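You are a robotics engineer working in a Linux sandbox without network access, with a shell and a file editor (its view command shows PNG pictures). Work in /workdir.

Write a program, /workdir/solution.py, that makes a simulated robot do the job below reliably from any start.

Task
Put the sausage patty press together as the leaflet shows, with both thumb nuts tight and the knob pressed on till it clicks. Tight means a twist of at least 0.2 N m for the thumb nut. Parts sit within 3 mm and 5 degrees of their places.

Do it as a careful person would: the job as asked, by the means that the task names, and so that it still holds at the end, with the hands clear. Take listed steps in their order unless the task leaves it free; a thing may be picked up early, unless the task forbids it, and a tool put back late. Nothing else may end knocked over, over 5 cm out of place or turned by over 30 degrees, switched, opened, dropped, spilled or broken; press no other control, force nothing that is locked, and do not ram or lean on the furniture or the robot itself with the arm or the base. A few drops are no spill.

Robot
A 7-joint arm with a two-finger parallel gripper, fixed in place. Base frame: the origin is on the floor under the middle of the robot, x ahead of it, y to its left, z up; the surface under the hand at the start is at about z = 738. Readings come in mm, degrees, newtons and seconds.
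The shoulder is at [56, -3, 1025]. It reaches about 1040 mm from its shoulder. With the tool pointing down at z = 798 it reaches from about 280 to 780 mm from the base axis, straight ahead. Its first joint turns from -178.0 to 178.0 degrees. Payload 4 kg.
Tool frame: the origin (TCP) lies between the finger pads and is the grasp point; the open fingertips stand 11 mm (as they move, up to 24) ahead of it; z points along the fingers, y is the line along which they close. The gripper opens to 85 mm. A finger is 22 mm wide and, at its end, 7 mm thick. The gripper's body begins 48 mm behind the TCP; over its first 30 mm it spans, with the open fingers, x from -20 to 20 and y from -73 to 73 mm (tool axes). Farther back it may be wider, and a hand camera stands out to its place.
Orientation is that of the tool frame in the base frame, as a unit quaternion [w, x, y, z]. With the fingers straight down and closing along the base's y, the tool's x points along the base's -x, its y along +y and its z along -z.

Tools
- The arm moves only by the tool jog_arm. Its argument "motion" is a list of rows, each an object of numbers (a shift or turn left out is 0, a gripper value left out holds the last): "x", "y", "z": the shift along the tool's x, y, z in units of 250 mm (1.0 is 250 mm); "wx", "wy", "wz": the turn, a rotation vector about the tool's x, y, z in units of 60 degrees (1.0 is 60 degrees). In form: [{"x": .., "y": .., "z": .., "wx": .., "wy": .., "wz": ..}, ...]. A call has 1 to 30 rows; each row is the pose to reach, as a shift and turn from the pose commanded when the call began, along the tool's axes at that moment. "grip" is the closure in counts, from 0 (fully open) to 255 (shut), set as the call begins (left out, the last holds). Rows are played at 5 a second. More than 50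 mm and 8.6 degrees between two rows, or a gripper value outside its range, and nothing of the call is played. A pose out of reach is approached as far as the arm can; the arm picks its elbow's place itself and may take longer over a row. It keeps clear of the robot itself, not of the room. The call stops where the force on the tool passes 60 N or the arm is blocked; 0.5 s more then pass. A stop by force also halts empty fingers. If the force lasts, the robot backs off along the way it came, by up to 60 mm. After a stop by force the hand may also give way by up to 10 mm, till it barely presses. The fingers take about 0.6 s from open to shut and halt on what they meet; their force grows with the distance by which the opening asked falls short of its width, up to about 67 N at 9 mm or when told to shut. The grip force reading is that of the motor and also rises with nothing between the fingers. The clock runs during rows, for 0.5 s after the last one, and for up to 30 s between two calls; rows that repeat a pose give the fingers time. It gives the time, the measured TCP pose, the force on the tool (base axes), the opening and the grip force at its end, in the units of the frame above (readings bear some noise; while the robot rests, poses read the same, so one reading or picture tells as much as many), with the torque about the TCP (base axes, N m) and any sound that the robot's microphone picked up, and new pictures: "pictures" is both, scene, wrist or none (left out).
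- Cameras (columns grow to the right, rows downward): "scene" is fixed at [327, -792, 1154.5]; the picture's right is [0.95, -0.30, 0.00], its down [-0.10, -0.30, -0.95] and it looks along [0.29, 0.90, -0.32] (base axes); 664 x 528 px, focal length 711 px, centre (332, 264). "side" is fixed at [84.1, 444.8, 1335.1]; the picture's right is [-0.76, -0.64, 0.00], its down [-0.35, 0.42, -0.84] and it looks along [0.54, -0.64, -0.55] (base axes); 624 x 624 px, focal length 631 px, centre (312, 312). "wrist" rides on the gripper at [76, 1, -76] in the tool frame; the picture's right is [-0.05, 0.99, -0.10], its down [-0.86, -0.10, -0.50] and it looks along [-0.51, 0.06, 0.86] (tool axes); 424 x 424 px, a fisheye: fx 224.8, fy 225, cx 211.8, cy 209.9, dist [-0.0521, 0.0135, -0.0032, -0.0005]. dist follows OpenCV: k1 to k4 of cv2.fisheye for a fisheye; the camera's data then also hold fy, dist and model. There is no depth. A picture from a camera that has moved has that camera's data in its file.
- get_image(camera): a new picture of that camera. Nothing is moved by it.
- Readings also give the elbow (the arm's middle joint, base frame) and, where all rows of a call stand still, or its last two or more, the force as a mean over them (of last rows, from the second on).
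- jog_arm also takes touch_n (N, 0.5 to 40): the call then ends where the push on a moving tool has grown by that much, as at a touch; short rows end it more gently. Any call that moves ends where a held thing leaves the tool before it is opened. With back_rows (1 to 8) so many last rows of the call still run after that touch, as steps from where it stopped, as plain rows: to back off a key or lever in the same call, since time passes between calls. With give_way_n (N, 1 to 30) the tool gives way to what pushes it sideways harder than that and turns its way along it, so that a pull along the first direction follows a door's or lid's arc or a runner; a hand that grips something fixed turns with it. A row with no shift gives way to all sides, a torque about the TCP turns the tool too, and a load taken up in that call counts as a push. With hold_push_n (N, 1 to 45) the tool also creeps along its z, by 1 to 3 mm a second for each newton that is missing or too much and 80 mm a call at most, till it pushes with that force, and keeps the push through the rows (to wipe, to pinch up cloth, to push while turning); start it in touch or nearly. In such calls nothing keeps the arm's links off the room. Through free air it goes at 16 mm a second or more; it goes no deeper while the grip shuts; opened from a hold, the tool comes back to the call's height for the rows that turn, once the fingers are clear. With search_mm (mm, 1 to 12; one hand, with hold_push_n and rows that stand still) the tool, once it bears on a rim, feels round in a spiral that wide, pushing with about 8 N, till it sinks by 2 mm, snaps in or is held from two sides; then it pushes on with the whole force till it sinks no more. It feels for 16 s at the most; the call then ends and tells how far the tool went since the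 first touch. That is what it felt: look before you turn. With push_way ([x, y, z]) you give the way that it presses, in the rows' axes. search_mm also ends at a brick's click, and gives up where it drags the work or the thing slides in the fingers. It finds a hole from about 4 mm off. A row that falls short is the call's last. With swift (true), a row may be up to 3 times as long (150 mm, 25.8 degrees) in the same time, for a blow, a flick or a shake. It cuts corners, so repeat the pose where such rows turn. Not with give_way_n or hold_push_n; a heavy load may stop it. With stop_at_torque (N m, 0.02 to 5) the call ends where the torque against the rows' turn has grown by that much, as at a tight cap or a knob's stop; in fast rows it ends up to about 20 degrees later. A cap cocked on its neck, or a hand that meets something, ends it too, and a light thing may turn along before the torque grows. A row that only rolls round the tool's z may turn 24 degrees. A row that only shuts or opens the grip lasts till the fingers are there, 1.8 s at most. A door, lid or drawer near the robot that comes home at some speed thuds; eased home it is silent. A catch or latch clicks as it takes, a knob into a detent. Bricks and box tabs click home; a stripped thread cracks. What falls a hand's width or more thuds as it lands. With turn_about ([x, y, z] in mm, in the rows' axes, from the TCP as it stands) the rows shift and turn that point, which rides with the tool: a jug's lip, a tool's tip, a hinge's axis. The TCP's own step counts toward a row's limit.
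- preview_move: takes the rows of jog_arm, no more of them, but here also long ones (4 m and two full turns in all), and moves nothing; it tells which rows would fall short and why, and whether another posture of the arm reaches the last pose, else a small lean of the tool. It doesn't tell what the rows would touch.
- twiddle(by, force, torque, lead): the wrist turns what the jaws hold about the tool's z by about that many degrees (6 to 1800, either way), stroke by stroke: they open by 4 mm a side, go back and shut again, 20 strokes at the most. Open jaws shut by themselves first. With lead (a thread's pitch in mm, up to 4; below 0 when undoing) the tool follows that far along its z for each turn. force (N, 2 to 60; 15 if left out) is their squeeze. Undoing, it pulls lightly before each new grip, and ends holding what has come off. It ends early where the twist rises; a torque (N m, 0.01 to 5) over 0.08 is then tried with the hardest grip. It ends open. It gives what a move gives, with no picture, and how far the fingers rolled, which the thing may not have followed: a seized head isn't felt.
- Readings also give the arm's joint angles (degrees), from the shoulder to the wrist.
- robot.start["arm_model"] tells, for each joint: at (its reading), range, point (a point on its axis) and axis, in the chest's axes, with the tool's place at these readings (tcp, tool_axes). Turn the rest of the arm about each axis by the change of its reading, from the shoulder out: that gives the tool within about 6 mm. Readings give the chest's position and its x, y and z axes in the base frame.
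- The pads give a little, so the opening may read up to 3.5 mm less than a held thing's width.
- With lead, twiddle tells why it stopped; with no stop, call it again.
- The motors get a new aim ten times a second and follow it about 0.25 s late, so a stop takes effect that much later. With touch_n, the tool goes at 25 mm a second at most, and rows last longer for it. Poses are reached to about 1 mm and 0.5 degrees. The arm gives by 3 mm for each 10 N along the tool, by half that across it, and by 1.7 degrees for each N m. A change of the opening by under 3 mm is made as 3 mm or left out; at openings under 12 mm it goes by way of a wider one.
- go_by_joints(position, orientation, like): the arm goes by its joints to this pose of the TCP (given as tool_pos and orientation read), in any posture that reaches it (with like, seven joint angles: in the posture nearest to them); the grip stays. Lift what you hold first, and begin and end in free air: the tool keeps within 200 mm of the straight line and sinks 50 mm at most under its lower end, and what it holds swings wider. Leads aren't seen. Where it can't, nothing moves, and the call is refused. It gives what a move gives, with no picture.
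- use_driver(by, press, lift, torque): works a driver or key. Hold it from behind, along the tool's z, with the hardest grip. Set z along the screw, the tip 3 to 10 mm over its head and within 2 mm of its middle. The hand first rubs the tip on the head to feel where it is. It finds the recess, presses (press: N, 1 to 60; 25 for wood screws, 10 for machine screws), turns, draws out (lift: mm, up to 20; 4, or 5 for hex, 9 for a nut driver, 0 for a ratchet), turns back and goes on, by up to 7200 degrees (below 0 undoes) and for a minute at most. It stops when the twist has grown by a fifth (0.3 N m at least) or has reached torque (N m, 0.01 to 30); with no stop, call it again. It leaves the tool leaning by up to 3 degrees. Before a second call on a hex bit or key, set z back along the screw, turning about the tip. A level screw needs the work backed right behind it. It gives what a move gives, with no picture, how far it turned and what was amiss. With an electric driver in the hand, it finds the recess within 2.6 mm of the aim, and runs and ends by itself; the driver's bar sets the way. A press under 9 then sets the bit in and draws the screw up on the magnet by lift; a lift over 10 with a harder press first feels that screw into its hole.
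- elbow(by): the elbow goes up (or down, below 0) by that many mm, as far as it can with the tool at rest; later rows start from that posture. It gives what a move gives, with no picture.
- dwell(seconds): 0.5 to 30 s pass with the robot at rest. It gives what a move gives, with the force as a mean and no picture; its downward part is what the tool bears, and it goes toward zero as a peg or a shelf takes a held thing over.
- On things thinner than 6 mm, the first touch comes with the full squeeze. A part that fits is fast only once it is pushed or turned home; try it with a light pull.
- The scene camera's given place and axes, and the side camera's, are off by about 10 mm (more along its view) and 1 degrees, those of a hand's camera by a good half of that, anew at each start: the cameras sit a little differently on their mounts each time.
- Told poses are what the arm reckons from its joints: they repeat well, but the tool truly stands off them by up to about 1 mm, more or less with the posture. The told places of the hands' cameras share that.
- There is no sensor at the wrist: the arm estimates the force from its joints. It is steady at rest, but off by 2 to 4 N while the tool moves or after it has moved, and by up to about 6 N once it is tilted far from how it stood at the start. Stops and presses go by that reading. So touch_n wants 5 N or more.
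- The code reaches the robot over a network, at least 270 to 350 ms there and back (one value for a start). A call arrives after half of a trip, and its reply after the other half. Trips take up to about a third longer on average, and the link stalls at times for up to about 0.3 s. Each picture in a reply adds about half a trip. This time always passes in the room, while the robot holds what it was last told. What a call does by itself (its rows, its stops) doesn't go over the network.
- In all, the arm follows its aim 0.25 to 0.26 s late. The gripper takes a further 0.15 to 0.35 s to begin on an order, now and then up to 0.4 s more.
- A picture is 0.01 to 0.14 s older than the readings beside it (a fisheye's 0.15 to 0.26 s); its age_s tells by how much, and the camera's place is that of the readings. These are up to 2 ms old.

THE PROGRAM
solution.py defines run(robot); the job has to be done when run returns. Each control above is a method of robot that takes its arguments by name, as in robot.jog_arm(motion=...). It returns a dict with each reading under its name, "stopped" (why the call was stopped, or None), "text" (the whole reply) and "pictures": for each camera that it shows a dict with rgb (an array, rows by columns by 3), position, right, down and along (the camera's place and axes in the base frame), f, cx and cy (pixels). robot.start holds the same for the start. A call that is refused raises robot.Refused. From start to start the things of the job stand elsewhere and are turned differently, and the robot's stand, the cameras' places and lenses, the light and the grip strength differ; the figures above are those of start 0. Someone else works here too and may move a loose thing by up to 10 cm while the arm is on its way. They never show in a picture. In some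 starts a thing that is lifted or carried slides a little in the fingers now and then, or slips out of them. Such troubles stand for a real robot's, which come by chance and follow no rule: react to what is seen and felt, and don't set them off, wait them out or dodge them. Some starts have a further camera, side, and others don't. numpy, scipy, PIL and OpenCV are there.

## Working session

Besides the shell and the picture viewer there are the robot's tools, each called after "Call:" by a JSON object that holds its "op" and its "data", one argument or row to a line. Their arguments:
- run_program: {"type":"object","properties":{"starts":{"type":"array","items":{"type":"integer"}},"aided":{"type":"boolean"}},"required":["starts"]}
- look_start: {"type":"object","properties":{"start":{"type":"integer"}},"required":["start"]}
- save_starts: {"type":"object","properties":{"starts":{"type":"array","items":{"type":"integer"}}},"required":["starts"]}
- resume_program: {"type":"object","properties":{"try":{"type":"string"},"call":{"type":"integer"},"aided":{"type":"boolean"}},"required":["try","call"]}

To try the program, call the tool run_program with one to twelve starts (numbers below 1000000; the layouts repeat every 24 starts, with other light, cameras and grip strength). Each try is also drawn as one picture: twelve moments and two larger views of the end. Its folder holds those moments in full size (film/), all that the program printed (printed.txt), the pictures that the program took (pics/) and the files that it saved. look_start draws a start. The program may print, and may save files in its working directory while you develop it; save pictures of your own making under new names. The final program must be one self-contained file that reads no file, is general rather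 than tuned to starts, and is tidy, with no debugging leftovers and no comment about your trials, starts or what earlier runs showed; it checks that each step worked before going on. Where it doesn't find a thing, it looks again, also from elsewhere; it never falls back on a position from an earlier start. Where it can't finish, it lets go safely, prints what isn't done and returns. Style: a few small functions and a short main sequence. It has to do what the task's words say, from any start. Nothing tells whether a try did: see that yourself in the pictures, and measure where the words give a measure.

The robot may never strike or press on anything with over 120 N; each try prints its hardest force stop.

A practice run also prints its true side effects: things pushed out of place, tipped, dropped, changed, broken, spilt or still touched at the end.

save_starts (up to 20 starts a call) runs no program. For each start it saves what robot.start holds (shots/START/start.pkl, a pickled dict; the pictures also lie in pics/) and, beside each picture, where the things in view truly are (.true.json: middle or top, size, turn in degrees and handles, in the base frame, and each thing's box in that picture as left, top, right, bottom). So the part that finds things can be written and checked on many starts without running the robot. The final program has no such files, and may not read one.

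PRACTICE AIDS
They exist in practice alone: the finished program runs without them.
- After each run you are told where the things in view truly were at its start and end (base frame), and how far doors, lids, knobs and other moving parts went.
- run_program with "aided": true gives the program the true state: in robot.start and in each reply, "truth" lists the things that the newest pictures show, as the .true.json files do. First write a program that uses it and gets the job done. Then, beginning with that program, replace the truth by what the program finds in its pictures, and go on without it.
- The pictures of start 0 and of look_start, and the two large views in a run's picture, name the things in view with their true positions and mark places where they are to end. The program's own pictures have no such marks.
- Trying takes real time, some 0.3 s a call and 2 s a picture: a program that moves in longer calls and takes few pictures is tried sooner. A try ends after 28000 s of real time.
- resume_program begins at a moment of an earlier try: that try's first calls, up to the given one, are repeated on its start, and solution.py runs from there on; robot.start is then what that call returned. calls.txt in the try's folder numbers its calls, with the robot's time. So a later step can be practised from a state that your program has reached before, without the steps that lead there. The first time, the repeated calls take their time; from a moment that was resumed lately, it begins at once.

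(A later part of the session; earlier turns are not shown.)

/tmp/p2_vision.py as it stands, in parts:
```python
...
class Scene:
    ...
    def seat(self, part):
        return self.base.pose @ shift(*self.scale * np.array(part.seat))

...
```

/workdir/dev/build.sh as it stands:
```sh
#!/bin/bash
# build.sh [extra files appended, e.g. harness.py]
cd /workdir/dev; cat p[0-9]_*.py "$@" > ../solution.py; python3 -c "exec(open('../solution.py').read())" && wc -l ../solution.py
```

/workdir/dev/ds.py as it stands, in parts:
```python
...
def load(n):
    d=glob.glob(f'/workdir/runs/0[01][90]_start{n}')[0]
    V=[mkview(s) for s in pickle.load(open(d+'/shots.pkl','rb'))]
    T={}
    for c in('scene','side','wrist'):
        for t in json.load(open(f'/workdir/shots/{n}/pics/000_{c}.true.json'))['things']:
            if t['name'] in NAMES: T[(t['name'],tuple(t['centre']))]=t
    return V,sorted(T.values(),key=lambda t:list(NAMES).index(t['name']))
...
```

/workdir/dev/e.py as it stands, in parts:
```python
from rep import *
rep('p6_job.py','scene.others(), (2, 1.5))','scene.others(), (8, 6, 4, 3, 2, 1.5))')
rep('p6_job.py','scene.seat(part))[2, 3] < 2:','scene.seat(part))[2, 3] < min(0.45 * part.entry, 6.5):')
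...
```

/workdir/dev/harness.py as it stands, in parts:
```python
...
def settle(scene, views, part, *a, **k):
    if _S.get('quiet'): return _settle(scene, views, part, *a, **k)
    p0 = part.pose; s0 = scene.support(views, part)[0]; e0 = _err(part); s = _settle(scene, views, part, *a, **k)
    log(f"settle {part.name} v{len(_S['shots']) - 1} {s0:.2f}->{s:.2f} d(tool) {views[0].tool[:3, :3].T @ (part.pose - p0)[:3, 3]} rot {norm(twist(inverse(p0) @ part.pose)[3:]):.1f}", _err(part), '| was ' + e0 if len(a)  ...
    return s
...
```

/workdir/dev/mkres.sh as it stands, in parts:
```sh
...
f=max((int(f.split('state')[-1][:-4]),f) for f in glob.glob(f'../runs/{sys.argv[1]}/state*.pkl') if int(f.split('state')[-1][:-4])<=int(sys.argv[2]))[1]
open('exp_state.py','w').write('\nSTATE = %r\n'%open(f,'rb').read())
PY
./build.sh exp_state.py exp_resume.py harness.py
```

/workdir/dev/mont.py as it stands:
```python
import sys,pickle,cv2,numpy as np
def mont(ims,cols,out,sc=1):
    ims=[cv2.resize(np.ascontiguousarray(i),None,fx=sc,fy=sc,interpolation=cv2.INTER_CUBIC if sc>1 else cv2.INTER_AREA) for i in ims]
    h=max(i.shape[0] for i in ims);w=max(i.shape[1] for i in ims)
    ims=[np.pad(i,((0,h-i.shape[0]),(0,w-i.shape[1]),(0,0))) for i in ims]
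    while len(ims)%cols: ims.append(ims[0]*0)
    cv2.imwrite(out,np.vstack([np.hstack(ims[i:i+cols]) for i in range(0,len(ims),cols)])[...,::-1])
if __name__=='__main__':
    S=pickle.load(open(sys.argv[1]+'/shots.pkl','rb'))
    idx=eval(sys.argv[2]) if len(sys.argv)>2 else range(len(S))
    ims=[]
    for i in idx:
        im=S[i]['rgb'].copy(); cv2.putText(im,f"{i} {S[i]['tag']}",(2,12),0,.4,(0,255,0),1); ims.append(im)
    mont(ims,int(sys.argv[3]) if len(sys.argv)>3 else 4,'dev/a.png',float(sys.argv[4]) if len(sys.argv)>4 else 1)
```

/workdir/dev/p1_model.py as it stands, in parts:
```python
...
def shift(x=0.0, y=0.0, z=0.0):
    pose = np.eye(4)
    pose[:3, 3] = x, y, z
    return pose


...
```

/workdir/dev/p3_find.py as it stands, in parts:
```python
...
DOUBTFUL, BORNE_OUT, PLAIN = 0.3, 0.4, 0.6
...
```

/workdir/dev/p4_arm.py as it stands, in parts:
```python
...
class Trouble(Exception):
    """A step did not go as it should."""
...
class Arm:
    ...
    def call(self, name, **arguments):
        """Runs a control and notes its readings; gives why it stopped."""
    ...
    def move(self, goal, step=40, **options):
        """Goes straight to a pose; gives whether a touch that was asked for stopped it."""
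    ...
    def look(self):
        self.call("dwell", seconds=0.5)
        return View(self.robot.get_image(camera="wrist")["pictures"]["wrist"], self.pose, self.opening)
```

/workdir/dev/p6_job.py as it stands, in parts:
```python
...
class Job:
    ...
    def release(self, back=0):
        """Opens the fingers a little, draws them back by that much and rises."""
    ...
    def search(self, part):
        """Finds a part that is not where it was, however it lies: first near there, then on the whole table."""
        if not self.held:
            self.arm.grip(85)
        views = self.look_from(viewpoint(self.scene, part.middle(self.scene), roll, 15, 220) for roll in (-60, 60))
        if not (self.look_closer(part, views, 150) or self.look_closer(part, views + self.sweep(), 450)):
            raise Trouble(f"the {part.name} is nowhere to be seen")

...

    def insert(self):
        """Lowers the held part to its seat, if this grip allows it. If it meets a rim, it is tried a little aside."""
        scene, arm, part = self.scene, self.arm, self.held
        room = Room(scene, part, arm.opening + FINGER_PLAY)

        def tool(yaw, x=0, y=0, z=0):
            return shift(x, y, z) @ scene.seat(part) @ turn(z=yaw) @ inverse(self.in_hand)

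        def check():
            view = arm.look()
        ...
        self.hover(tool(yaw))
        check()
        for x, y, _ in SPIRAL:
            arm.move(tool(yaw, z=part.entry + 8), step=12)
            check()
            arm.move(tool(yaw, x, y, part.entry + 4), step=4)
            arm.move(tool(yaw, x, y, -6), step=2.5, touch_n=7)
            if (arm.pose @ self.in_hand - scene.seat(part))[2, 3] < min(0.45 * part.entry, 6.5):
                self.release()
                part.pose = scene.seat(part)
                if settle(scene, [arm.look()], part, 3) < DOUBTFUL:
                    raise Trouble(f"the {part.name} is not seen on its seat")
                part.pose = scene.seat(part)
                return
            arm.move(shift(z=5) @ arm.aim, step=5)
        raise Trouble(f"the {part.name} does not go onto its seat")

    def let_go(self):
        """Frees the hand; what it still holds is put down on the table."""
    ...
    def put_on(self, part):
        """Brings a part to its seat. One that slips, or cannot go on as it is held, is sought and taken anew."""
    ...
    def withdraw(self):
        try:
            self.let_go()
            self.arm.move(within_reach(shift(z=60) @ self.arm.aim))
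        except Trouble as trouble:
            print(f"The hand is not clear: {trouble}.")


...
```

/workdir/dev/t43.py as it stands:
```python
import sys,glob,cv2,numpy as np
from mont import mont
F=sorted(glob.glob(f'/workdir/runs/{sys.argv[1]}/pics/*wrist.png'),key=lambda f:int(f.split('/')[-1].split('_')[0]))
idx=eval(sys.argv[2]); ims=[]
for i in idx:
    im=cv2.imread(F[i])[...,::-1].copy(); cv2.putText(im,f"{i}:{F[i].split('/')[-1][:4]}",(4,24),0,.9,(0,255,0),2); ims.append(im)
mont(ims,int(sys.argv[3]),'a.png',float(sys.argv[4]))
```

```bash
cd /workdir/dev; python3 - <<'E'
s=open('p6_job.py').read()
old=s[s.index("                self.release()\n                part.pose = scene.seat(part)"):s.index("            arm.move(shift(z=5) @ arm.aim, step=5)")]
s=s.replace(old,"                return self.leave_on_seat()\n")
s=s.replace('''    def insert(self):
''','''    def leave_on_seat(self):
        """Releases the held part on its seat. If it is not seen there, it may still cling to a finger."""
        scene, part = self.scene, self.held
        self.release()
        part.pose = scene.seat(part)
        if settle(scene, [self.arm.look()], part, 3) < DOUBTFUL:
            self.held = part
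            raise Trouble(f"the {part.name} is not seen on its seat")
        part.pose = scene.seat(part)

    def insert(self):
''')
open('p6_job.py','w').write(s)
E
sed -n '/def leave_on_seat/,/def let_go/p' p6_job.py; ./build.sh harness.py
```

```text
    def leave_on_seat(self):
        """Releases the held part on its seat. If it is not seen there, it may still cling to a finger."""
        scene, part = self.scene, self.held
        self.release()
        part.pose = scene.seat(part)
        if settle(scene, [self.arm.look()], part, 3) < DOUBTFUL:
            self.held = part
            raise Trouble(f"the {part.name} is not seen on its seat")
        part.pose = scene.seat(part)

    def insert(self):
        """Lowers the held part to its seat, if this grip allows it. If it meets a rim, it is tried a little aside."""
        scene, arm, part = self.scene, self.arm, self.held
        room = Room(scene, part, arm.opening + FINGER_PLAY)

        def tool(yaw, x=0, y=0, z=0):
            return shift(x, y, z) @ scene.seat(part) @ turn(z=yaw) @ inverse(self.in_hand)

        def check():
            view = arm.look()
            self.follow_held(view)
            self.follow_base(view)

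        yaw = min(yaws(part), key=lambda angle: room.cost(tool(angle)))
        if not part.upright() or room.cost(tool(yaw)) > 90 or abs(tool(yaw)[2, 1]) > 0.03:
            return
        self.hover(tool(yaw))
        check()
        for x, y, _ in SPIRAL:
            arm.move(tool(yaw, z=part.entry + 8), step=12)
            check()
            arm.move(tool(yaw, x, y, part.entry + 4), step=4)
            arm.move(tool(yaw, x, y, -6), step=2.5, touch_n=7)
            if (arm.pose @ self.in_hand - scene.seat(part))[2, 3] < min(0.45 * part.entry, 6.5):
                return self.leave_on_seat()
            arm.move(shift(z=5) @ arm.aim, step=5)
        raise Trouble(f"the {part.name} does not go onto its seat")

    def let_go(self):
1253 ../solution.py
```

Call:
{"op": "run_program", "data": {
  "starts": [1064]
}}

```text
start 1064: the program ran to its end; ended at 1338 s after 445 calls; force stops 0; side effects: none; picture: runs/057_start1064/film.png
truly, at the start (base frame, mm): press base middle [623.0, 203.0, 798.0], turned -89.0 degrees; grooved disc middle [748.0, 144.0, 754.0], turned -155.0 degrees; patty ring middle [486.0, 330.0, 764.0], turned -125.0 degrees; plunger middle [490.0, 537.0, 798.0], turned -11.0 degrees; cross bar middle [679.0, 380.0, 754.0], turned -100.0 degrees; thumb nut middle [497.0, 190.0, 755.0], turned 7.0 degrees; thumb nut middle [568.0, 457.0, 755.0], turned -169.0 degrees; press knob middle [595.0, 545.0, 764.0], turned 90.0 degrees; biscuit bottom middle [554.0, -89.0, 759.0], turned 170.0 degrees; biscuit bottom middle [633.0, -103.0, 759.0], turned -120.0 degrees; sausage patty middle [568.0, -13.0, 757.0], turned -165.0 degrees; small sheet pan middle [640.0, -65.0, 751.0], turned -100.0 degrees; freezer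 tray middle [570.0, -327.0, 755.0], turned -72.0 degrees; sausage patty middle [647.0, -27.0, 757.0], turned -95.0 degrees; biscuit bottom middle [713.0, -117.0, 759.0], turned -50.0 degrees; tray cover middle [735.0, -320.0, 793.0], turned -87.0 degrees
truly, at the end (base frame, mm): press base middle [638.0, 204.0, 798.0], turned -95.0 degrees; grooved disc middle [638.0, 204.0, 770.0], turned 110.0 degrees; patty ring middle [638.0, 204.0, 781.0], turned -131.0 degrees; plunger middle [639.0, 204.0, 826.0], turned -47.0 degrees; cross bar middle [638.0, 204.0, 828.0], turned -95.0 degrees; thumb nut middle [634.0, 149.0, 842.0], turned 11.0 degrees; thumb nut middle [643.0, 259.0, 842.0], turned -126.0 degrees; press knob middle [639.0, 204.0, 882.0], turned 55.0 degrees; sausage patty middle [568.0, -13.0, 757.0], turned -165.0 degrees; sausage patty middle [647.0, -27.0, 757.0], turned -95.0 degrees; small sheet pan middle [640.0, -65.0, 751.0], turned -100.0 degrees; biscuit bottom middle [554.0, -89.0, 759.0], turned 170.0 degrees; sausage patty middle [726.0, -41.0, 757.0], turned -25.0 degrees; biscuit bottom middle [633.0, -103.0, 759.0], turned -120.0 degrees; leaflet middle [891.0, 304.0, 871.0], turned -86.0 degrees; biscuit bottom middle [713.0, -117.0, 759.0], turned -50.0 degrees
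Trying again: the plunger has slid in the fingers.
Trying again: the held thing left the tool.
Trying again: the plunger has slid in the fingers.
The press is put together: both nuts are tight and the knob has clicked.
```

```bash
cd /workdir/dev; python3 - <<'E'
import pickle,glob
S=pickle.load(open('../runs/057_start1064/shots.pkl','rb'))
ih=[s['in_hand'] for s in S if s['held']==1][-1]
f=sorted(glob.glob('../runs/057_start1064/state*.pkl'),key=lambda f:int(f.split('state')[-1][:-4]))[0]
open('exp_cling.py','w').write('''
STATE = %r
def run(robot):
    import pickle
    job = Job(robot); sc = job.scene; job.arm.call("dwell", seconds=0.5); job.arm.aim = job.arm.pose
    sc.mount, sc.table, sc.scale, sc.free, P = pickle.loads(STATE)
    for p, (q, on) in zip(sc.parts, P): p.pose = q
    disc = job.held = sc.parts[1]; job.in_hand = np.array(%r); disc.pose = sc.seat(disc)
    job.let_go(); job.search(disc); job.put_on(disc); job.withdraw()
'''%(open(f,'rb').read(),ih.tolist()))
E
./build.sh exp_cling.py harness.py
```

```text
1262 ../solution.py
```

Call:
{"op": "resume_program", "data": {
  "try": "runs/056_start1064",
  "call": 53
}}

```text
start 1064: the program ran to its end; ended at 398 s after 136 calls; force stops 0; side effects: none; picture: runs/058_start1064/film.png
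truly, at the start (base frame, mm): press base middle [623.0, 203.0, 798.0], turned -89.0 degrees; grooved disc middle [748.0, 144.0, 754.0], turned -155.0 degrees; patty ring middle [486.0, 330.0, 764.0], turned -125.0 degrees; plunger middle [490.0, 537.0, 798.0], turned -11.0 degrees; cross bar middle [679.0, 380.0, 754.0], turned -100.0 degrees; thumb nut middle [497.0, 190.0, 755.0], turned 7.0 degrees; thumb nut middle [568.0, 457.0, 755.0], turned -169.0 degrees; press knob middle [595.0, 545.0, 764.0], turned 90.0 degrees; biscuit bottom middle [554.0, -89.0, 759.0], turned 170.0 degrees; biscuit bottom middle [633.0, -103.0, 759.0], turned -120.0 degrees; sausage patty middle [568.0, -13.0, 757.0], turned -165.0 degrees; small sheet pan middle [640.0, -65.0, 751.0], turned -100.0 degrees; freezer tray middle [570.0, -327.0, 755.0], turned -72.0 degrees; sausage patty middle [647.0, -27.0, 757.0], turned -95.0 degrees; biscuit bottom middle [713.0, -117.0, 759.0], turned -50.0 degrees; tray cover middle [735.0, -320.0, 793.0], turned -87.0 degrees
truly, at the end (base frame, mm): press base middle [623.0, 203.0, 798.0], turned -89.0 degrees; grooved disc middle [623.0, 204.0, 770.0], turned 124.0 degrees; patty ring middle [486.0, 330.0, 764.0], turned -125.0 degrees; plunger middle [490.0, 537.0, 798.0], turned -11.0 degrees; cross bar middle [679.0, 380.0, 754.0], turned -100.0 degrees; thumb nut middle [497.0, 190.0, 755.0], turned 7.0 degrees; thumb nut middle [568.0, 457.0, 755.0], turned -169.0 degrees; press knob middle [595.0, 545.0, 764.0], turned 90.0 degrees; sausage patty middle [568.0, -13.0, 757.0], turned -165.0 degrees; sausage patty middle [647.0, -27.0, 757.0], turned -95.0 degrees; leaflet middle [891.0, 304.0, 871.0], turned -86.0 degrees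; sausage patty middle [726.0, -41.0, 757.0], turned -25.0 degrees; small sheet pan middle [640.0, -65.0, 751.0], turned -100.0 degrees; biscuit bottom middle [554.0, -89.0, 759.0], turned 170.0 degrees; biscuit bottom middle [633.0, -103.0, 759.0], turned -120.0 degrees; biscuit bottom middle [713.0, -117.0, 759.0], turned -50.0 degrees
```

```bash
cd /workdir; cut -c1-180 runs/058_start1064/log.txt; cd dev; python3 t43.py 058_start1064 "range(0,12)" 6 0.7
```

```text
 > let_go call 1
  #3 jog_arm t 114 {'grip': 255} [622.1, 202.2, 897.1] F [-0.1, 0.1, -1.2] T [-0.17, -0.11, -0.05] gap 0.0 j [  3.   68.8 -62.6] None   
 > search grooved disc call 5
  sight grooved disc v1 3s 2.87(0.88) [551 147 753] t180; 2.86(0.89) [551 147 753] t0; 1.57(0.44) [687 323 772] t90; TRUE []
  sight grooved disc v1 2s 2.88(0.88) [552 147 754] t173; 2.88(0.89) [552 147 755] t5; 1.76(0.48) [675 161 789] t90; 1.65(0.41) [674 188 789] t90; TRUE []
  settle grooved disc v1 -0.01->0.02 d(tool) [-2.6  1.9 -0.7] rot 0.0  
  sight grooved disc v5 1s 3.00(0.93) [552 147 753] t180; 2.99(0.92) [552 147 753] t0; TRUE []
  sight grooved disc v5 2s 2.09(0.58) [552 148 770] t0; 2.03(0.53) [552 148 770] t180; TRUE []
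  settle grooved disc v5 -0.01->0.03 d(tool) [-2.2  2.5  0. ] rot 0.0  
  settle grooved disc v5 0.93->0.94 d(tool) [ 0. -0.  0.] rot 0.0  
  settle grooved disc v5 0.94->0.94 d(tool) [-0.  0. -0.] rot 0.0  
 > put_on grooved disc call 24
  > pick grooved disc call 24
   settle grooved disc v6 0.88->0.88 d(tool) [-0.4  0.2  0.2] rot 0.0  
   #30 jog_arm t 178 {'touch_n': 8} [552.1, 154.9, 785.1] F [1.0, -0.5, 1.9] T [0.08, -0.01, -0.14] gap 64.0 j [-8.7 73.1 36.9] stopped in row 20: the force on the tool changed by 
   settle grooved disc v7 0.86->0.87 d(tool) [ 0.1  0.4 -0.1] rot 0.0  
   #38 jog_arm t 196 {'grip': 255} [543.7, 151.2, 772.2] F [1.5, 0.4, 2.2] T [0.01, 0.16, -0.12] gap 48.4 j [-6.1 46.7 19.1] None   
   settle grooved disc v8 0.37->0.62 d(tool) [-5.4 -1.8  5.4] rot 0.0  
   settle grooved disc v8 0.34->0.61 d(tool) [-5.6 -2.8  5.6] rot 0.0  
   settle grooved disc v9 0.55->0.67 d(tool) [ 1.1  2.1 -1.1] rot 0.0  | was 
  > insert call 43
  > let_go call 43
   #45 jog_arm t 205 {'grip': 255} [544.0, 151.7, 897.8] F [0.4, 1.1, 0.9] T [-0.05, 0.13, -0.3] gap 48.4 j [-9.8 49.1 45.2] None   
   > set_down call 45
  > search grooved disc call 51
   sight grooved disc v11 3s 2.34(0.77) [448 420 772] t90; TRUE []
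   sight grooved disc v15 1s 2.33(0.74) [448 420 772] t90; TRUE []
   settle grooved disc v15 0.79->0.80 d(tool) [ 0.1 -0.   0. ] rot 0.0  
  > pick grooved disc call 70
   settle grooved disc v16 0.76->0.80 d(tool) [-0.5  0.4  0.3] rot 0.0  
   #77 jog_arm t 284 {'grip': 255} [444.1, 428.6, 786.7] F [1.8, -0.8, 2.4] T [0.25, 0.16, -0.07] gap 48.4 j [-5.4 82.3 44.2] None   
   settle grooved disc v17 0.58->0.75 d(tool) [-1.9  1.   1.3] rot 0.0  
   settle grooved disc v17 0.44->0.61 d(tool) [-1.9  1.1  1.3] rot 0.0  
   settle grooved disc v18 0.78->0.78 d(tool) [ 0.5 -0.1 -0.3] rot 0.0  | was 
  > insert call 82
  > let_go call 82
   #84 jog_arm t 292 {'grip': 255} [443.9, 428.2, 912.4] F [-0.3, -0.1, -0.7] T [0.03, -0.25, -0.04] gap 48.4 j [-5.9 94.8 50.8] None   
   > set_down call 84
    #87 jog_arm t 307 {'touch_n': 7} [431.8, 453.6, 768.4] F [0.8, -0.7, 3.6] T [0.19, 0.15, -0.11] gap 48.4 j [  36.9   75.6 -119. ] stopped in row 7: the force on the tool change
  > search grooved disc call 90
   sight grooved disc v20 2s 3.00(0.89) [441 445 753] t0; 2.76(0.77) [441 445 753] t180; TRUE []
   sight grooved disc v24 1s 2.96(0.91) [441 444 753] t0; 2.64(0.73) [441 444 753] t180; TRUE []
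   settle grooved disc v24 0.92->0.92 d(tool) [ 0. -0.  0.] rot 0.0  
   settle grooved disc v24 0.74->0.74 d(tool) [-0. -0. -0.] rot 0.0  
  > pick grooved disc call 109
   settle grooved disc v25 0.81->0.82 d(tool) [ 0.5  0.2 -0. ] rot 0.0  
   #116 jog_arm t 370 {'grip': 255} [442.0, 444.6, 770.8] F [0.4, -0.1, 2.1] T [-0.02, -0.04, 0.18] gap 48.0 j [ 10.1  52.5 -26.8] None   
   settle grooved disc v26 0.79->0.80 d(tool) [-0.2 -0.1  0. ] rot 0.0  
   settle grooved disc v26 0.65->0.66 d(tool) [-0.2 -0.1  0. ] rot 0.0  
   settle grooved disc v27 0.71->0.71 d(tool) [ 0.1  0.2 -0. ] rot 0.0  | was 
  > insert call 121
   settle grooved disc v28 0.67->0.67 d(tool) [ 0.1  0.  -0. ] rot 0.0  | was 
   settle base v28 0.78->0.79 d(tool) [-0.  -0.3  0. ] rot 0.0  
   settle grooved disc v29 0.75->0.77 d(tool) [-0.3  0.   0. ] rot 0.0  | was 
   settle base v29 0.71->0.77 d(tool) [-0.3  0.6 -0. ] rot 0.1  
   #129 jog_arm t 389 {'touch_n': 7} [623.6, 202.6, 787.8] F [-0.5, -0.5, 2.7] T [-0.06, 0.03, 0.13] gap 48.0 j [ 22.9  57.9 -49. ] stopped in row 6: the force on the tool changed 
   settle grooved disc v30 0.87->0.88 d(tool) [ 0.2 -0.8  0. ] rot 0.0  
 > let_go call 133
 END real 260 sim 398.3
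```

View /workdir/dev/a.png

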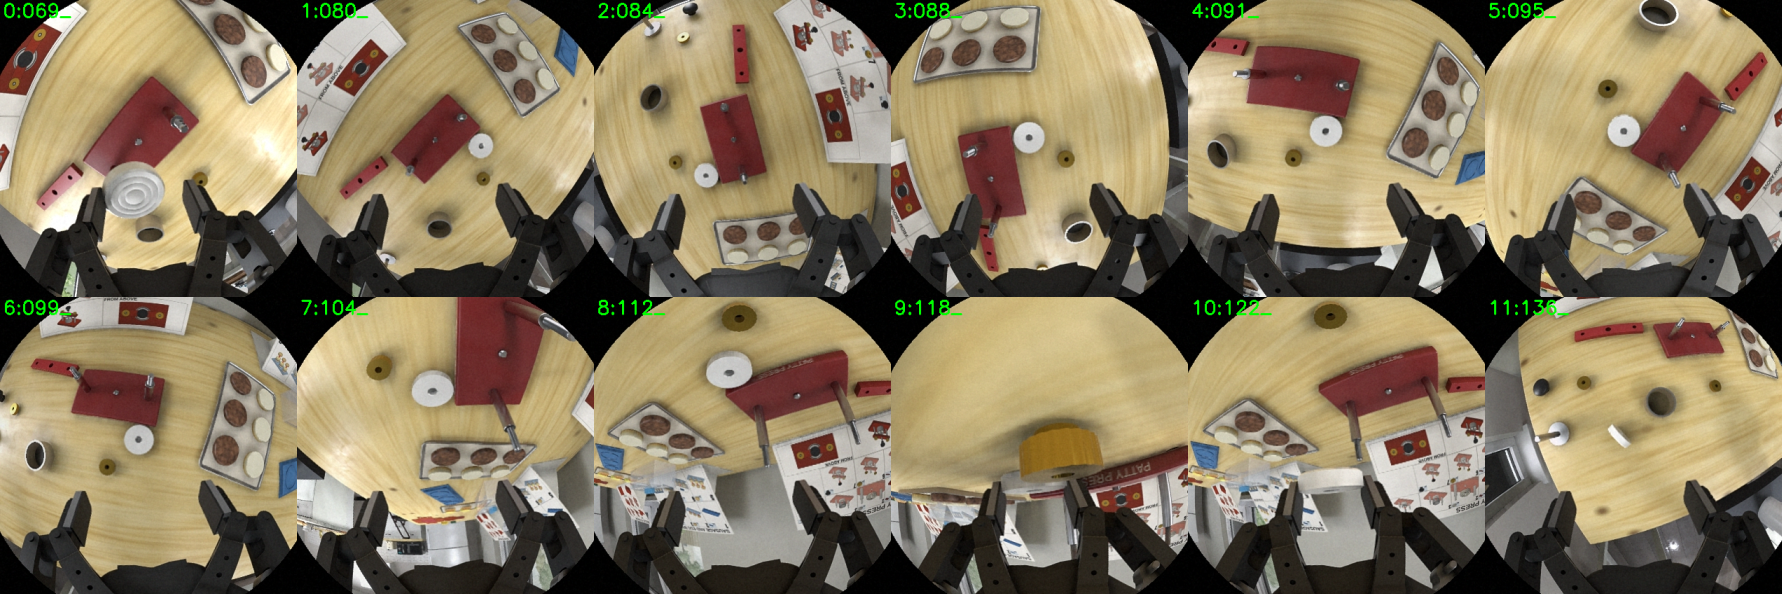

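```bash
cd /workdir/dev; ./build.sh; cp ../solution.py final_059.py; awk 'length>120' ../solution.py; grep -c "harness\|pickle" ../solution.py
```

```text
1176 ../solution.py
0
```

Call:
{"op": "run_program", "data": {
  "starts": [1076,1077,1078,1079,1080,1081,1082,1083,1084,1085,1086,1087]
}}

```text
start 1076: the program ran to its end; ended at 1011 s after 323 calls; force stops 0; side effects: none; picture: runs/059_start1076/film.png
truly, at the start (base frame, mm): press base middle [538.0, 133.0, 785.0], turned 149.0 degrees; grooved disc middle [746.0, 261.0, 738.0], turned 31.0 degrees; patty ring middle [732.0, -111.0, 749.0], turned 176.0 degrees; plunger middle [646.0, 302.0, 785.0], turned 15.0 degrees; cross bar middle [737.0, 91.0, 738.0], turned -108.0 degrees; thumb nut middle [568.0, 241.0, 739.0], turned 175.0 degrees; thumb nut middle [545.0, 14.0, 739.0], turned 38.0 degrees; press knob middle [655.0, -77.0, 749.0], turned -119.0 degrees; biscuit bottom middle [549.0, -300.0, 743.0], turned 179.0 degrees; sausage patty middle [551.0, -223.0, 742.0], turned -156.0 degrees; biscuit bottom middle [625.0, -302.0, 743.0], turned -111.0 degrees; small sheet pan middle [626.0, -263.0, 735.0], turned -91.0 degrees; sausage patty middle [627.0, -225.0, 742.0], turned -86.0 degrees; freezer tray middle [545.0, -547.0, 738.0], turned -105.0 degrees; biscuit bottom middle [702.0, -304.0, 743.0], turned -41.0 degrees; sausage patty middle [704.0, -227.0, 742.0], turned -16.0 degrees
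truly, at the end (base frame, mm): press base middle [538.0, 134.0, 785.0], turned 150.0 degrees; grooved disc middle [538.0, 134.0, 756.0], turned 16.0 degrees; patty ring middle [538.0, 134.0, 767.0], turned -155.0 degrees; plunger middle [538.0, 135.0, 816.0], turned -15.0 degrees; cross bar middle [538.0, 134.0, 818.0], turned 150.0 degrees; thumb nut middle [486.0, 164.0, 833.0], turned -109.0 degrees; thumb nut middle [589.0, 104.0, 833.0], turned -111.0 degrees; press knob middle [538.0, 135.0, 876.0], turned -104.0 degrees; sausage patty middle [551.0, -223.0, 742.0], turned -156.0 degrees
The press is put together: both nuts are tight and the knob has clicked.

start 1077: the program ran to its end; ended at 1198 s after 403 calls; force stops 0; side effects: none; picture: runs/059_start1077/film.png
truly, at the start (base frame, mm): press base middle [442.0, 368.0, 787.0], turned -97.0 degrees; grooved disc middle [581.0, 68.0, 739.0], turned 70.0 degrees; patty ring middle [649.0, 263.0, 751.0], turned 115.0 degrees; plunger middle [767.0, 244.0, 787.0], turned -175.0 degrees; cross bar middle [672.0, 413.0, 740.0], turned 51.0 degrees; thumb nut middle [641.0, 196.0, 741.0], turned 119.0 degrees; thumb nut middle [621.0, 140.0, 741.0], turned -41.0 degrees; press knob middle [533.0, 219.0, 750.0], turned 29.0 degrees
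truly, at the end (base frame, mm): press base middle [463.0, 375.0, 787.0], turned -107.0 degrees; grooved disc middle [463.0, 375.0, 757.0], turned -9.0 degrees; patty ring middle [463.0, 375.0, 769.0], turned 98.0 degrees; plunger middle [463.0, 376.0, 818.0], turned -153.0 degrees; cross bar middle [462.0, 375.0, 820.0], turned 72.0 degrees; thumb nut middle [445.0, 318.0, 835.0], turned 154.0 degrees; thumb nut middle [481.0, 432.0, 835.0], turned 117.0 degrees; press knob middle [463.0, 376.0, 877.0], turned 41.0 degrees
Trying again: the plunger has slid in the fingers.
The press is put together: both nuts are tight and the knob has clicked.

start 1078: the program ran to its end; ended at 1433 s after 470 calls; force stops 0; side effects: none; picture: runs/059_start1078/film.png
truly, at the start (base frame, mm): press base middle [520.0, 100.0, 790.0], turned 113.0 degrees; grooved disc middle [506.0, 387.0, 743.0], turned -99.0 degrees; patty ring middle [710.0, 23.0, 754.0], turned 54.0 degrees; plunger middle [729.0, 381.0, 790.0], turned 39.0 degrees; cross bar middle [717.0, 178.0, 743.0], turned -82.0 degrees; thumb nut middle [773.0, 37.0, 744.0], turned -31.0 degrees; thumb nut middle [783.0, 117.0, 744.0], turned 172.0 degrees; press knob middle [527.0, 304.0, 754.0], turned 158.0 degrees; biscuit bottom middle [605.0, -185.0, 748.0], turned 179.0 degrees; sausage patty middle [606.0, -110.0, 747.0], turned -156.0 degrees; biscuit bottom middle [685.0, -186.0, 748.0], turned -111.0 degrees; small sheet pan middle [685.0, -148.0, 740.0], turned -91.0 degrees; sausage patty middle [686.0, -111.0, 747.0], turned -86.0 degrees; freezer tray middle [587.0, -428.0, 744.0], turned -82.0 degrees; biscuit bottom middle [765.0, -187.0, 748.0], turned -41.0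 degrees; sausage patty middle [766.0, -112.0, 747.0], turned -16.0 degrees
truly, at the end (base frame, mm): press base middle [534.0, 95.0, 790.0], turned 97.0 degrees; grooved disc middle [534.0, 95.0, 761.0], turned -66.0 degrees; patty ring middle [535.0, 96.0, 772.0], turned 15.0 degrees; plunger middle [535.0, 96.0, 821.0], turned 43.0 degrees; cross bar middle [535.0, 95.0, 823.0], turned 97.0 degrees; thumb nut middle [527.0, 155.0, 838.0], turned 135.0 degrees; thumb nut middle [541.0, 36.0, 838.0], turned 99.0 degrees; press knob middle [535.0, 96.0, 881.0], turned 138.0 degrees; sausage patty middle [606.0, -110.0, 747.0], turned -156.0 degrees; sausage patty middle [686.0, -111.0, 747.0], turned -86.0 degrees; biscuit bottom middle [605.0, -185.0, 748.0], turned 179.0 degrees; small sheet pan middle [685.0, -148.0, 740.0], turned -91.0 degrees; biscuit bottom middle [685.0, -186.0, 748.0], turned -111.0 degrees
Trying again: the held thing left the tool.
Trying again: the cross bar has slid in the fingers.
Trying again: the held thing left the tool.
The press is put together: both nuts are tight and the knob has clicked.

start 1079: the program ran to its end; ended at 1151 s after 373 calls; force stops 0; side effects: none; picture: runs/059_start1079/film.png
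truly, at the start (base frame, mm): press base middle [523.0, 157.0, 801.0], turned 59.0 degrees; grooved disc middle [483.0, 24.0, 755.0], turned -108.0 degrees; patty ring middle [674.0, 284.0, 766.0], turned 1.0 degrees; plunger middle [473.0, 329.0, 801.0], turned 66.0 degrees; cross bar middle [736.0, 110.0, 756.0], turned 71.0 degrees; thumb nut middle [546.0, 376.0, 757.0], turned 113.0 degrees; thumb nut middle [544.0, -25.0, 757.0], turned 42.0 degrees; press knob middle [663.0, -49.0, 766.0], turned -87.0 degrees; sausage patty middle [614.0, -137.0, 760.0], turned -149.0 degrees; sausage patty middle [691.0, -129.0, 760.0], turned -79.0 degrees; biscuit bottom middle [623.0, -215.0, 760.0], turned -174.0 degrees
truly, at the end (base frame, mm): press base middle [524.0, 156.0, 801.0], turned 58.0 degrees; grooved disc middle [525.0, 156.0, 772.0], turned -140.0 degrees; patty ring middle [526.0, 157.0, 784.0], turned -1.0 degrees; plunger middle [526.0, 157.0, 831.0], turned 47.0 degrees; cross bar middle [525.0, 157.0, 833.0], turned 58.0 degrees; thumb nut middle [555.0, 205.0, 847.0], turned -56.0 degrees; thumb nut middle [494.0, 107.0, 847.0], turned 75.0 degrees; press knob middle [526.0, 157.0, 888.0], turned 166.0 degrees; sausage patty middle [614.0, -137.0, 760.0], turned -149.0 degrees; sausage patty middle [691.0, -129.0, 760.0], turned -79.0 degrees
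Trying again: the held thing left the tool.
The press is put together: both nuts are tight and the knob has clicked.

start 1080: the program ran to its end; ended at 1166 s after 381 calls; force stops 0; side effects: none; picture: runs/059_start1080/film.png
truly, at the start (base frame, mm): press base middle [533.0, 10.0, 790.0], turned -160.0 degrees; grooved disc middle [713.0, 87.0, 745.0], turned 108.0 degrees; patty ring middle [731.0, -54.0, 755.0], turned -10.0 degrees; plunger middle [526.0, 171.0, 790.0], turned 13.0 degrees; cross bar middle [695.0, -231.0, 745.0], turned 3.0 degrees; thumb nut middle [431.0, -124.0, 746.0], turned -105.0 degrees; thumb nut middle [565.0, -123.0, 746.0], turned -166.0 degrees; press knob middle [632.0, -111.0, 755.0], turned -117.0 degrees
truly, at the end (base frame, mm): press base middle [534.0, 10.0, 790.0], turned -160.0 degrees; grooved disc middle [534.0, 10.0, 762.0], turned 53.0 degrees; patty ring middle [534.0, 10.0, 773.0], turned 39.0 degrees; plunger middle [535.0, 10.0, 819.0], turned 3.0 degrees; cross bar middle [534.0, 10.0, 821.0], turned 20.0 degrees; thumb nut middle [588.0, 29.0, 836.0], turned -153.0 degrees; thumb nut middle [480.0, -10.0, 836.0], turned 160.0 degrees; press knob middle [535.0, 10.0, 876.0], turned -97.0 degrees
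The press is put together: both nuts are tight and the knob has clicked.

start 1081: the program ran to its end; ended at 1038 s after 334 calls; force stops 0; side effects: none; picture: runs/059_start1081/film.png
truly, at the start (base frame, mm): press base middle [626.0, 115.0, 785.0], turned -117.0 degrees; grooved disc middle [494.0, 22.0, 741.0], turned 36.0 degrees; patty ring middle [763.0, 60.0, 752.0], turned 3.0 degrees; plunger middle [480.0, 179.0, 785.0], turned -21.0 degrees; cross bar middle [739.0, -70.0, 742.0], turned 34.0 degrees; thumb nut middle [424.0, -22.0, 743.0], turned -177.0 degrees; thumb nut middle [539.0, 291.0, 743.0], turned -86.0 degrees; press knob middle [570.0, -49.0, 751.0], turned 103.0 degrees; biscuit bottom middle [587.0, -264.0, 747.0], turned -179.0 degrees; sausage patty middle [586.0, -189.0, 745.0], turned -154.0 degrees; freezer tray middle [547.0, -452.0, 742.0], turned -35.0 degrees; biscuit bottom middle [667.0, -263.0, 747.0], turned -109.0 degrees; small sheet pan middle [667.0, -225.0, 739.0], turned -89.0 degrees; sausage patty middle [666.0, -187.0, 745.0], turned -84.0 degrees; biscuit bottom middle [748.0, -261.0, 747.0], turned -39.0 degrees; sausage patty middle [747.0, -186.0, 745.0], turned -14.0 degrees
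truly, at the end (base frame, mm): press base middle [642.0, 116.0, 785.0], turned -122.0 degrees; grooved disc middle [642.0, 116.0, 758.0], turned -28.0 degrees; patty ring middle [642.0, 117.0, 768.0], turned 14.0 degrees; plunger middle [642.0, 116.0, 814.0], turned -25.0 degrees; cross bar middle [641.0, 116.0, 816.0], turned 58.0 degrees; thumb nut middle [612.0, 69.0, 829.0], turned -86.0 degrees; thumb nut middle [671.0, 162.0, 829.0], turned 97.0 degrees; press knob middle [642.0, 116.0, 869.0], turned 116.0 degrees; sausage patty middle [586.0, -189.0, 745.0], turned -154.0 degrees; sausage patty middle [666.0, -187.0, 745.0], turned -84.0 degrees; leaflet middle [922.0, 212.0, 862.0], turned -93.0 degrees; sausage patty middle [747.0, -186.0, 745.0], turned -14.0 degrees; small sheet pan middle [667.0, -225.0, 739.0], turned -89.0 degrees
The press is put together: both nuts are tight and the knob has clicked.

start 1082: the program ran to its end; ended at 1146 s after 374 calls; force stops 0; side effects: none; picture: runs/059_start1082/film.png
truly, at the start (base frame, mm): press base middle [610.0, 183.0, 794.0], turned 8.0 degrees; grooved disc middle [804.0, 323.0, 749.0], turned -54.0 degrees; patty ring middle [577.0, 14.0, 760.0], turned 128.0 degrees; plunger middle [691.0, 373.0, 794.0], turned -56.0 degrees; cross bar middle [732.0, 50.0, 749.0], turned -37.0 degrees; thumb nut middle [604.0, 348.0, 750.0], turned -88.0 degrees; thumb nut middle [471.0, -6.0, 750.0], turned -131.0 degrees; press knob middle [480.0, 285.0, 759.0], turned -150.0 degrees; sausage patty middle [643.0, -110.0, 752.0], turned -156.0 degrees; biscuit bottom middle [641.0, -185.0, 753.0], turned 179.0 degrees; sausage patty middle [721.0, -111.0, 752.0], turned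 -86.0 degrees
truly, at the end (base frame, mm): press base middle [619.0, 186.0, 794.0], turned -3.0 degrees; grooved disc middle [619.0, 186.0, 766.0], turned 14.0 degrees; patty ring middle [619.0, 186.0, 777.0], turned 80.0 degrees; plunger middle [620.0, 186.0, 823.0], turned -74.0 degrees; cross bar middle [619.0, 186.0, 825.0], turned -3.0 degrees; thumb nut middle [561.0, 189.0, 840.0], turned -112.0 degrees; thumb nut middle [676.0, 183.0, 840.0], turned -174.0 degrees; press knob middle [620.0, 186.0, 880.0], turned -123.0 degrees; sausage patty middle [643.0, -110.0, 752.0], turned -156.0 degrees; sausage patty middle [721.0, -111.0, 752.0], turned -86.0 degrees; biscuit bottom middle [641.0, -185.0, 753.0], turned 179.0 degrees
The press is put together: both nuts are tight and the knob has clicked.

start 1083: the program ran to its end; ended at 1424 s after 474 calls; force stops 0; side effects: none; picture: runs/059_start1083/film.png
truly, at the start (base frame, mm): press base middle [585.0, -101.0, 791.0], turned -119.0 degrees; grooved disc middle [478.0, -286.0, 747.0], turned -68.0 degrees; patty ring middle [747.0, 56.0, 757.0], turned 122.0 degrees; plunger middle [582.0, 82.0, 791.0], turned 169.0 degrees; cross bar middle [726.0, -164.0, 747.0], turned -121.0 degrees; thumb nut middle [447.0, -108.0, 748.0], turned -23.0 degrees; thumb nut middle [465.0, 143.0, 748.0], turned 18.0 degrees; press knob middle [629.0, -257.0, 757.0], turned 66.0 degrees
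truly, at the end (base frame, mm): press base middle [585.0, -101.0, 791.0], turned -120.0 degrees; grooved disc middle [586.0, -101.0, 764.0], turned 143.0 degrees; patty ring middle [586.0, -101.0, 774.0], turned 167.0 degrees; plunger middle [586.0, -101.0, 821.0], turned 139.0 degrees; cross bar middle [586.0, -101.0, 823.0], turned -120.0 degrees; thumb nut middle [557.0, -150.0, 837.0], turned -54.0 degrees; thumb nut middle [613.0, -52.0, 837.0], turned 29.0 degrees; press knob middle [586.0, -101.0, 877.0], turned 134.0 degrees; sausage patty middle [576.0, -337.0, 751.0], turned -173.0 degrees; sausage patty middle [652.0, -362.0, 751.0], turned -103.0 degrees; biscuit bottom middle [553.0, -409.0, 751.0], turned 162.0 degrees; leaflet middle [905.0, -66.0, 871.0], turned -93.0 degrees; small sheet pan middle [641.0, -398.0, 744.0], turned -108.0 degrees
Trying again: the knob has slid in the fingers.
Trying again: the held thing left the tool.
The press is put together: both nuts are tight and the knob has clicked.

start 1084: the program ran to its end; ended at 1266 s after 480 calls; force stops 0; side effects: none; picture: runs/059_start1084/film.png
truly, at the start (base frame, mm): press base middle [585.0, 282.0, 794.0], turned -85.0 degrees; grooved disc middle [575.0, 478.0, 748.0], turned 31.0 degrees; patty ring middle [478.0, 303.0, 759.0], turned -142.0 degrees; plunger middle [694.0, 444.0, 794.0], turned -146.0 degrees; cross bar middle [758.0, 197.0, 748.0], turned 97.0 degrees; thumb nut middle [643.0, 25.0, 749.0], turned -24.0 degrees; thumb nut middle [467.0, 212.0, 749.0], turned -94.0 degrees; press knob middle [449.0, 118.0, 758.0], turned -69.0 degrees; sausage patty middle [577.0, -49.0, 752.0], turned -155.0 degrees; biscuit bottom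 middle [576.0, -125.0, 753.0], turned 180.0 degrees; sausage patty middle [658.0, -49.0, 752.0], turned -85.0 degrees; biscuit bottom middle [658.0, -126.0, 753.0], turned -110.0 degrees; small sheet pan middle [658.0, -88.0, 745.0], turned -90.0 degrees; sausage patty middle [740.0, -50.0, 752.0], turned -15.0 degrees; biscuit bottom middle [739.0, -127.0, 753.0], turned -40.0 degrees; freezer tray middle [541.0, -343.0, 748.0], turned -59.0 degrees
truly, at the end (base frame, mm): press base middle [585.0, 282.0, 794.0], turned -85.0 degrees; grooved disc middle [585.0, 282.0, 765.0], turned 149.0 degrees; patty ring middle [585.0, 282.0, 777.0], turned -81.0 degrees; plunger middle [586.0, 282.0, 825.0], turned -156.0 degrees; cross bar middle [585.0, 281.0, 827.0], turned 95.0 degrees; thumb nut middle [590.0, 223.0, 842.0], turned -102.0 degrees; thumb nut middle [579.0, 341.0, 842.0], turned -88.0 degrees; press knob middle [586.0, 282.0, 884.0], turned -43.0 degrees; sausage patty middle [577.0, -49.0, 752.0], turned -155.0 degrees; sausage patty middle [658.0, -49.0, 752.0], turned -85.0 degrees; leaflet middle [919.0, 302.0, 864.0], turned -96.0 degrees
Trying again: the held thing left the tool.
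Trying again: the cross bar has slid in the fingers.
Trying again: the held thing left the tool.
Trying again: the knob has slid in the fingers.
The press is put together: both nuts are tight and the knob has clicked.

start 1085: the program ran to its end; ended at 1330 s after 401 calls; force stops 0; side effects: none; picture: runs/059_start1085/film.png
truly, at the start (base frame, mm): press base middle [529.0, 303.0, 790.0], turned 167.0 degrees; grooved disc middle [544.0, 121.0, 744.0], turned 46.0 degrees; patty ring middle [535.0, 52.0, 755.0], turned 157.0 degrees; plunger middle [579.0, 458.0, 790.0], turned 12.0 degrees; cross bar middle [661.0, 362.0, 744.0], turned -88.0 degrees; thumb nut middle [760.0, -27.0, 745.0], turned -126.0 degrees; thumb nut middle [654.0, 221.0, 745.0], turned 175.0 degrees; press knob middle [665.0, 92.0, 755.0], turned -54.0 degrees; biscuit bottom middle [568.0, -149.0, 748.0], turned 165.0 degrees; biscuit bottom middle [642.0, -168.0, 748.0], turned -125.0 degrees; sausage patty middle [588.0, -73.0, 747.0], turned -170.0 degrees; small sheet pan middle [652.0, -130.0, 741.0], turned -105.0 degrees; sausage patty middle [662.0, -92.0, 747.0], turned -100.0 degrees; biscuit bottom middle [717.0, -187.0, 748.0], turned -55.0 degrees; freezer tray middle [568.0, -405.0, 745.0], turned -84.0 degrees; tray cover middle [697.0, -408.0, 782.0], turned -82.0 degrees
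truly, at the end (base frame, mm): press base middle [533.0, 303.0, 790.0], turned 164.0 degrees; grooved disc middle [533.0, 304.0, 761.0], turned -1.0 degrees; patty ring middle [534.0, 304.0, 773.0], turned -176.0 degrees; plunger middle [534.0, 304.0, 821.0], turned -20.0 degrees; cross bar middle [533.0, 303.0, 823.0], turned 164.0 degrees; thumb nut middle [477.0, 320.0, 837.0], turned 69.0 degrees; thumb nut middle [589.0, 287.0, 837.0], turned 48.0 degrees; press knob middle [534.0, 304.0, 879.0], turned -40.0 degrees; sausage patty middle [588.0, -73.0, 747.0], turned -170.0 degrees
Trying again: the first thumb nut did not come tight.
The press is put together: both nuts are tight and the knob has clicked.

start 1086: the program ran to its end; ended at 1154 s after 388 calls; force stops 0; side effects: none; picture: runs/059_start1086/film.png
truly, at the start (base frame, mm): press base middle [658.0, 270.0, 801.0], turned 157.0 degrees; grooved disc middle [777.0, 29.0, 756.0], turned 64.0 degrees; patty ring middle [522.0, -105.0, 767.0], turned 111.0 degrees; plunger middle [660.0, 370.0, 801.0], turned 23.0 degrees; cross bar middle [660.0, 49.0, 756.0], turned -39.0 degrees; thumb nut middle [559.0, 428.0, 757.0], turned -100.0 degrees; thumb nut middle [537.0, 116.0, 757.0], turned -2.0 degrees; press knob middle [491.0, 311.0, 766.0], turned -14.0 degrees
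truly, at the end (base frame, mm): press base middle [659.0, 270.0, 801.0], turned 157.0 degrees; grooved disc middle [659.0, 270.0, 773.0], turned 97.0 degrees; patty ring middle [659.0, 270.0, 784.0], turned 148.0 degrees; plunger middle [659.0, 270.0, 830.0], turned 0.0 degrees; cross bar middle [660.0, 270.0, 832.0], turned -22.0 degrees; thumb nut middle [606.0, 291.0, 847.0], turned 17.0 degrees; thumb nut middle [711.0, 248.0, 847.0], turned 11.0 degrees; press knob middle [659.0, 270.0, 887.0], turned -22.0 degrees; leaflet middle [966.0, 197.0, 875.0], turned -88.0 degrees
The press is put together: both nuts are tight and the knob has clicked.

start 1087: the program ran to its end; ended at 1661 s after 623 calls; force stops 0; side effects: none; picture: runs/059_start1087/film.png
truly, at the start (base frame, mm): press base middle [552.0, 323.0, 797.0], turned 45.0 degrees; grooved disc middle [670.0, 60.0, 751.0], turned -112.0 degrees; patty ring middle [735.0, 101.0, 762.0], turned -119.0 degrees; plunger middle [729.0, 404.0, 797.0], turned -163.0 degrees; cross bar middle [472.0, 148.0, 752.0], turned -105.0 degrees; thumb nut middle [783.0, 248.0, 753.0], turned -105.0 degrees; thumb nut middle [690.0, 170.0, 753.0], turned 148.0 degrees; press knob middle [506.0, 518.0, 762.0], turned 85.0 degrees; sausage patty middle [575.0, -42.0, 755.0], turned -162.0 degrees
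truly, at the end (base frame, mm): press base middle [552.0, 324.0, 797.0], turned 45.0 degrees; grooved disc middle [552.0, 324.0, 768.0], turned -126.0 degrees; patty ring middle [552.0, 324.0, 779.0], turned 136.0 degrees; plunger middle [553.0, 325.0, 827.0], turned -164.0 degrees; cross bar middle [552.0, 324.0, 828.0], turned -135.0 degrees; thumb nut middle [593.0, 364.0, 843.0], turned -124.0 degrees; thumb nut middle [511.0, 283.0, 843.0], turned 157.0 degrees; press knob middle [553.0, 325.0, 884.0], turned -171.0 degrees; sausage patty middle [575.0, -42.0, 755.0], turned -162.0 degrees
Trying again: the patty ring has slid in the fingers.
Trying again: the patty ring has slid in the fingers.
Trying again: the cross bar has slid in the fingers.
Trying again: the held thing left the tool.
Trying again: the held thing left the tool.
The press is put together: both nuts are tight and the knob has clicked.
```

```bash
cd /workdir/dev; python3 - <<'E'
import cv2,glob
from mont import mont
ims=[]
for d in sorted(glob.glob('/workdir/runs/059_*')):
    im=cv2.imread(d+'/film.png')[600:,68:572,::-1].copy(); cv2.putText(im,d[-4:],(4,24),0,.9,(0,255,0),2); ims.append(im)
mont(ims,4,'a.png',0.95)
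E
cmp ../solution.py final_059.py && cmp ../solution.py ../runs/059_start1087/solution.py && echo same; grep -n "open(\|#" ../solution.py; grep -l "left the tool\|slid" ../runs/059_*/printed.txt | wc -l; cat ../runs/059_*/printed.txt | sort | uniq -c
```

```text
same
18:# ---------------------------------------------------------------- poses
61:# ---------------------------------------------------------------- shapes
178:# ---------------------------------------------------------------- the hand
211:# ---------------------------------------------------------------- vision
395:# ---------------------------------------------------------------- finding parts
562:# ---------------------------------------------------------------- the arm
681:# ---------------------------------------------------------------- planning
800:# ---------------------------------------------------------------- the job
814:    # ---- moving about
846:    # ---- looking
939:    # ---- handling
1021:    # ---- the steps
6
     12 The press is put together: both nuts are tight and the knob has clicked.
      3 Trying again: the cross bar has slid in the fingers.
      1 Trying again: the first thumb nut did not come tight.
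      8 Trying again: the held thing left the tool.
      2 Trying again: the knob has slid in the fingers.
      2 Trying again: the patty ring has slid in the fingers.
      1 Trying again: the plunger has slid in the fingers.
```

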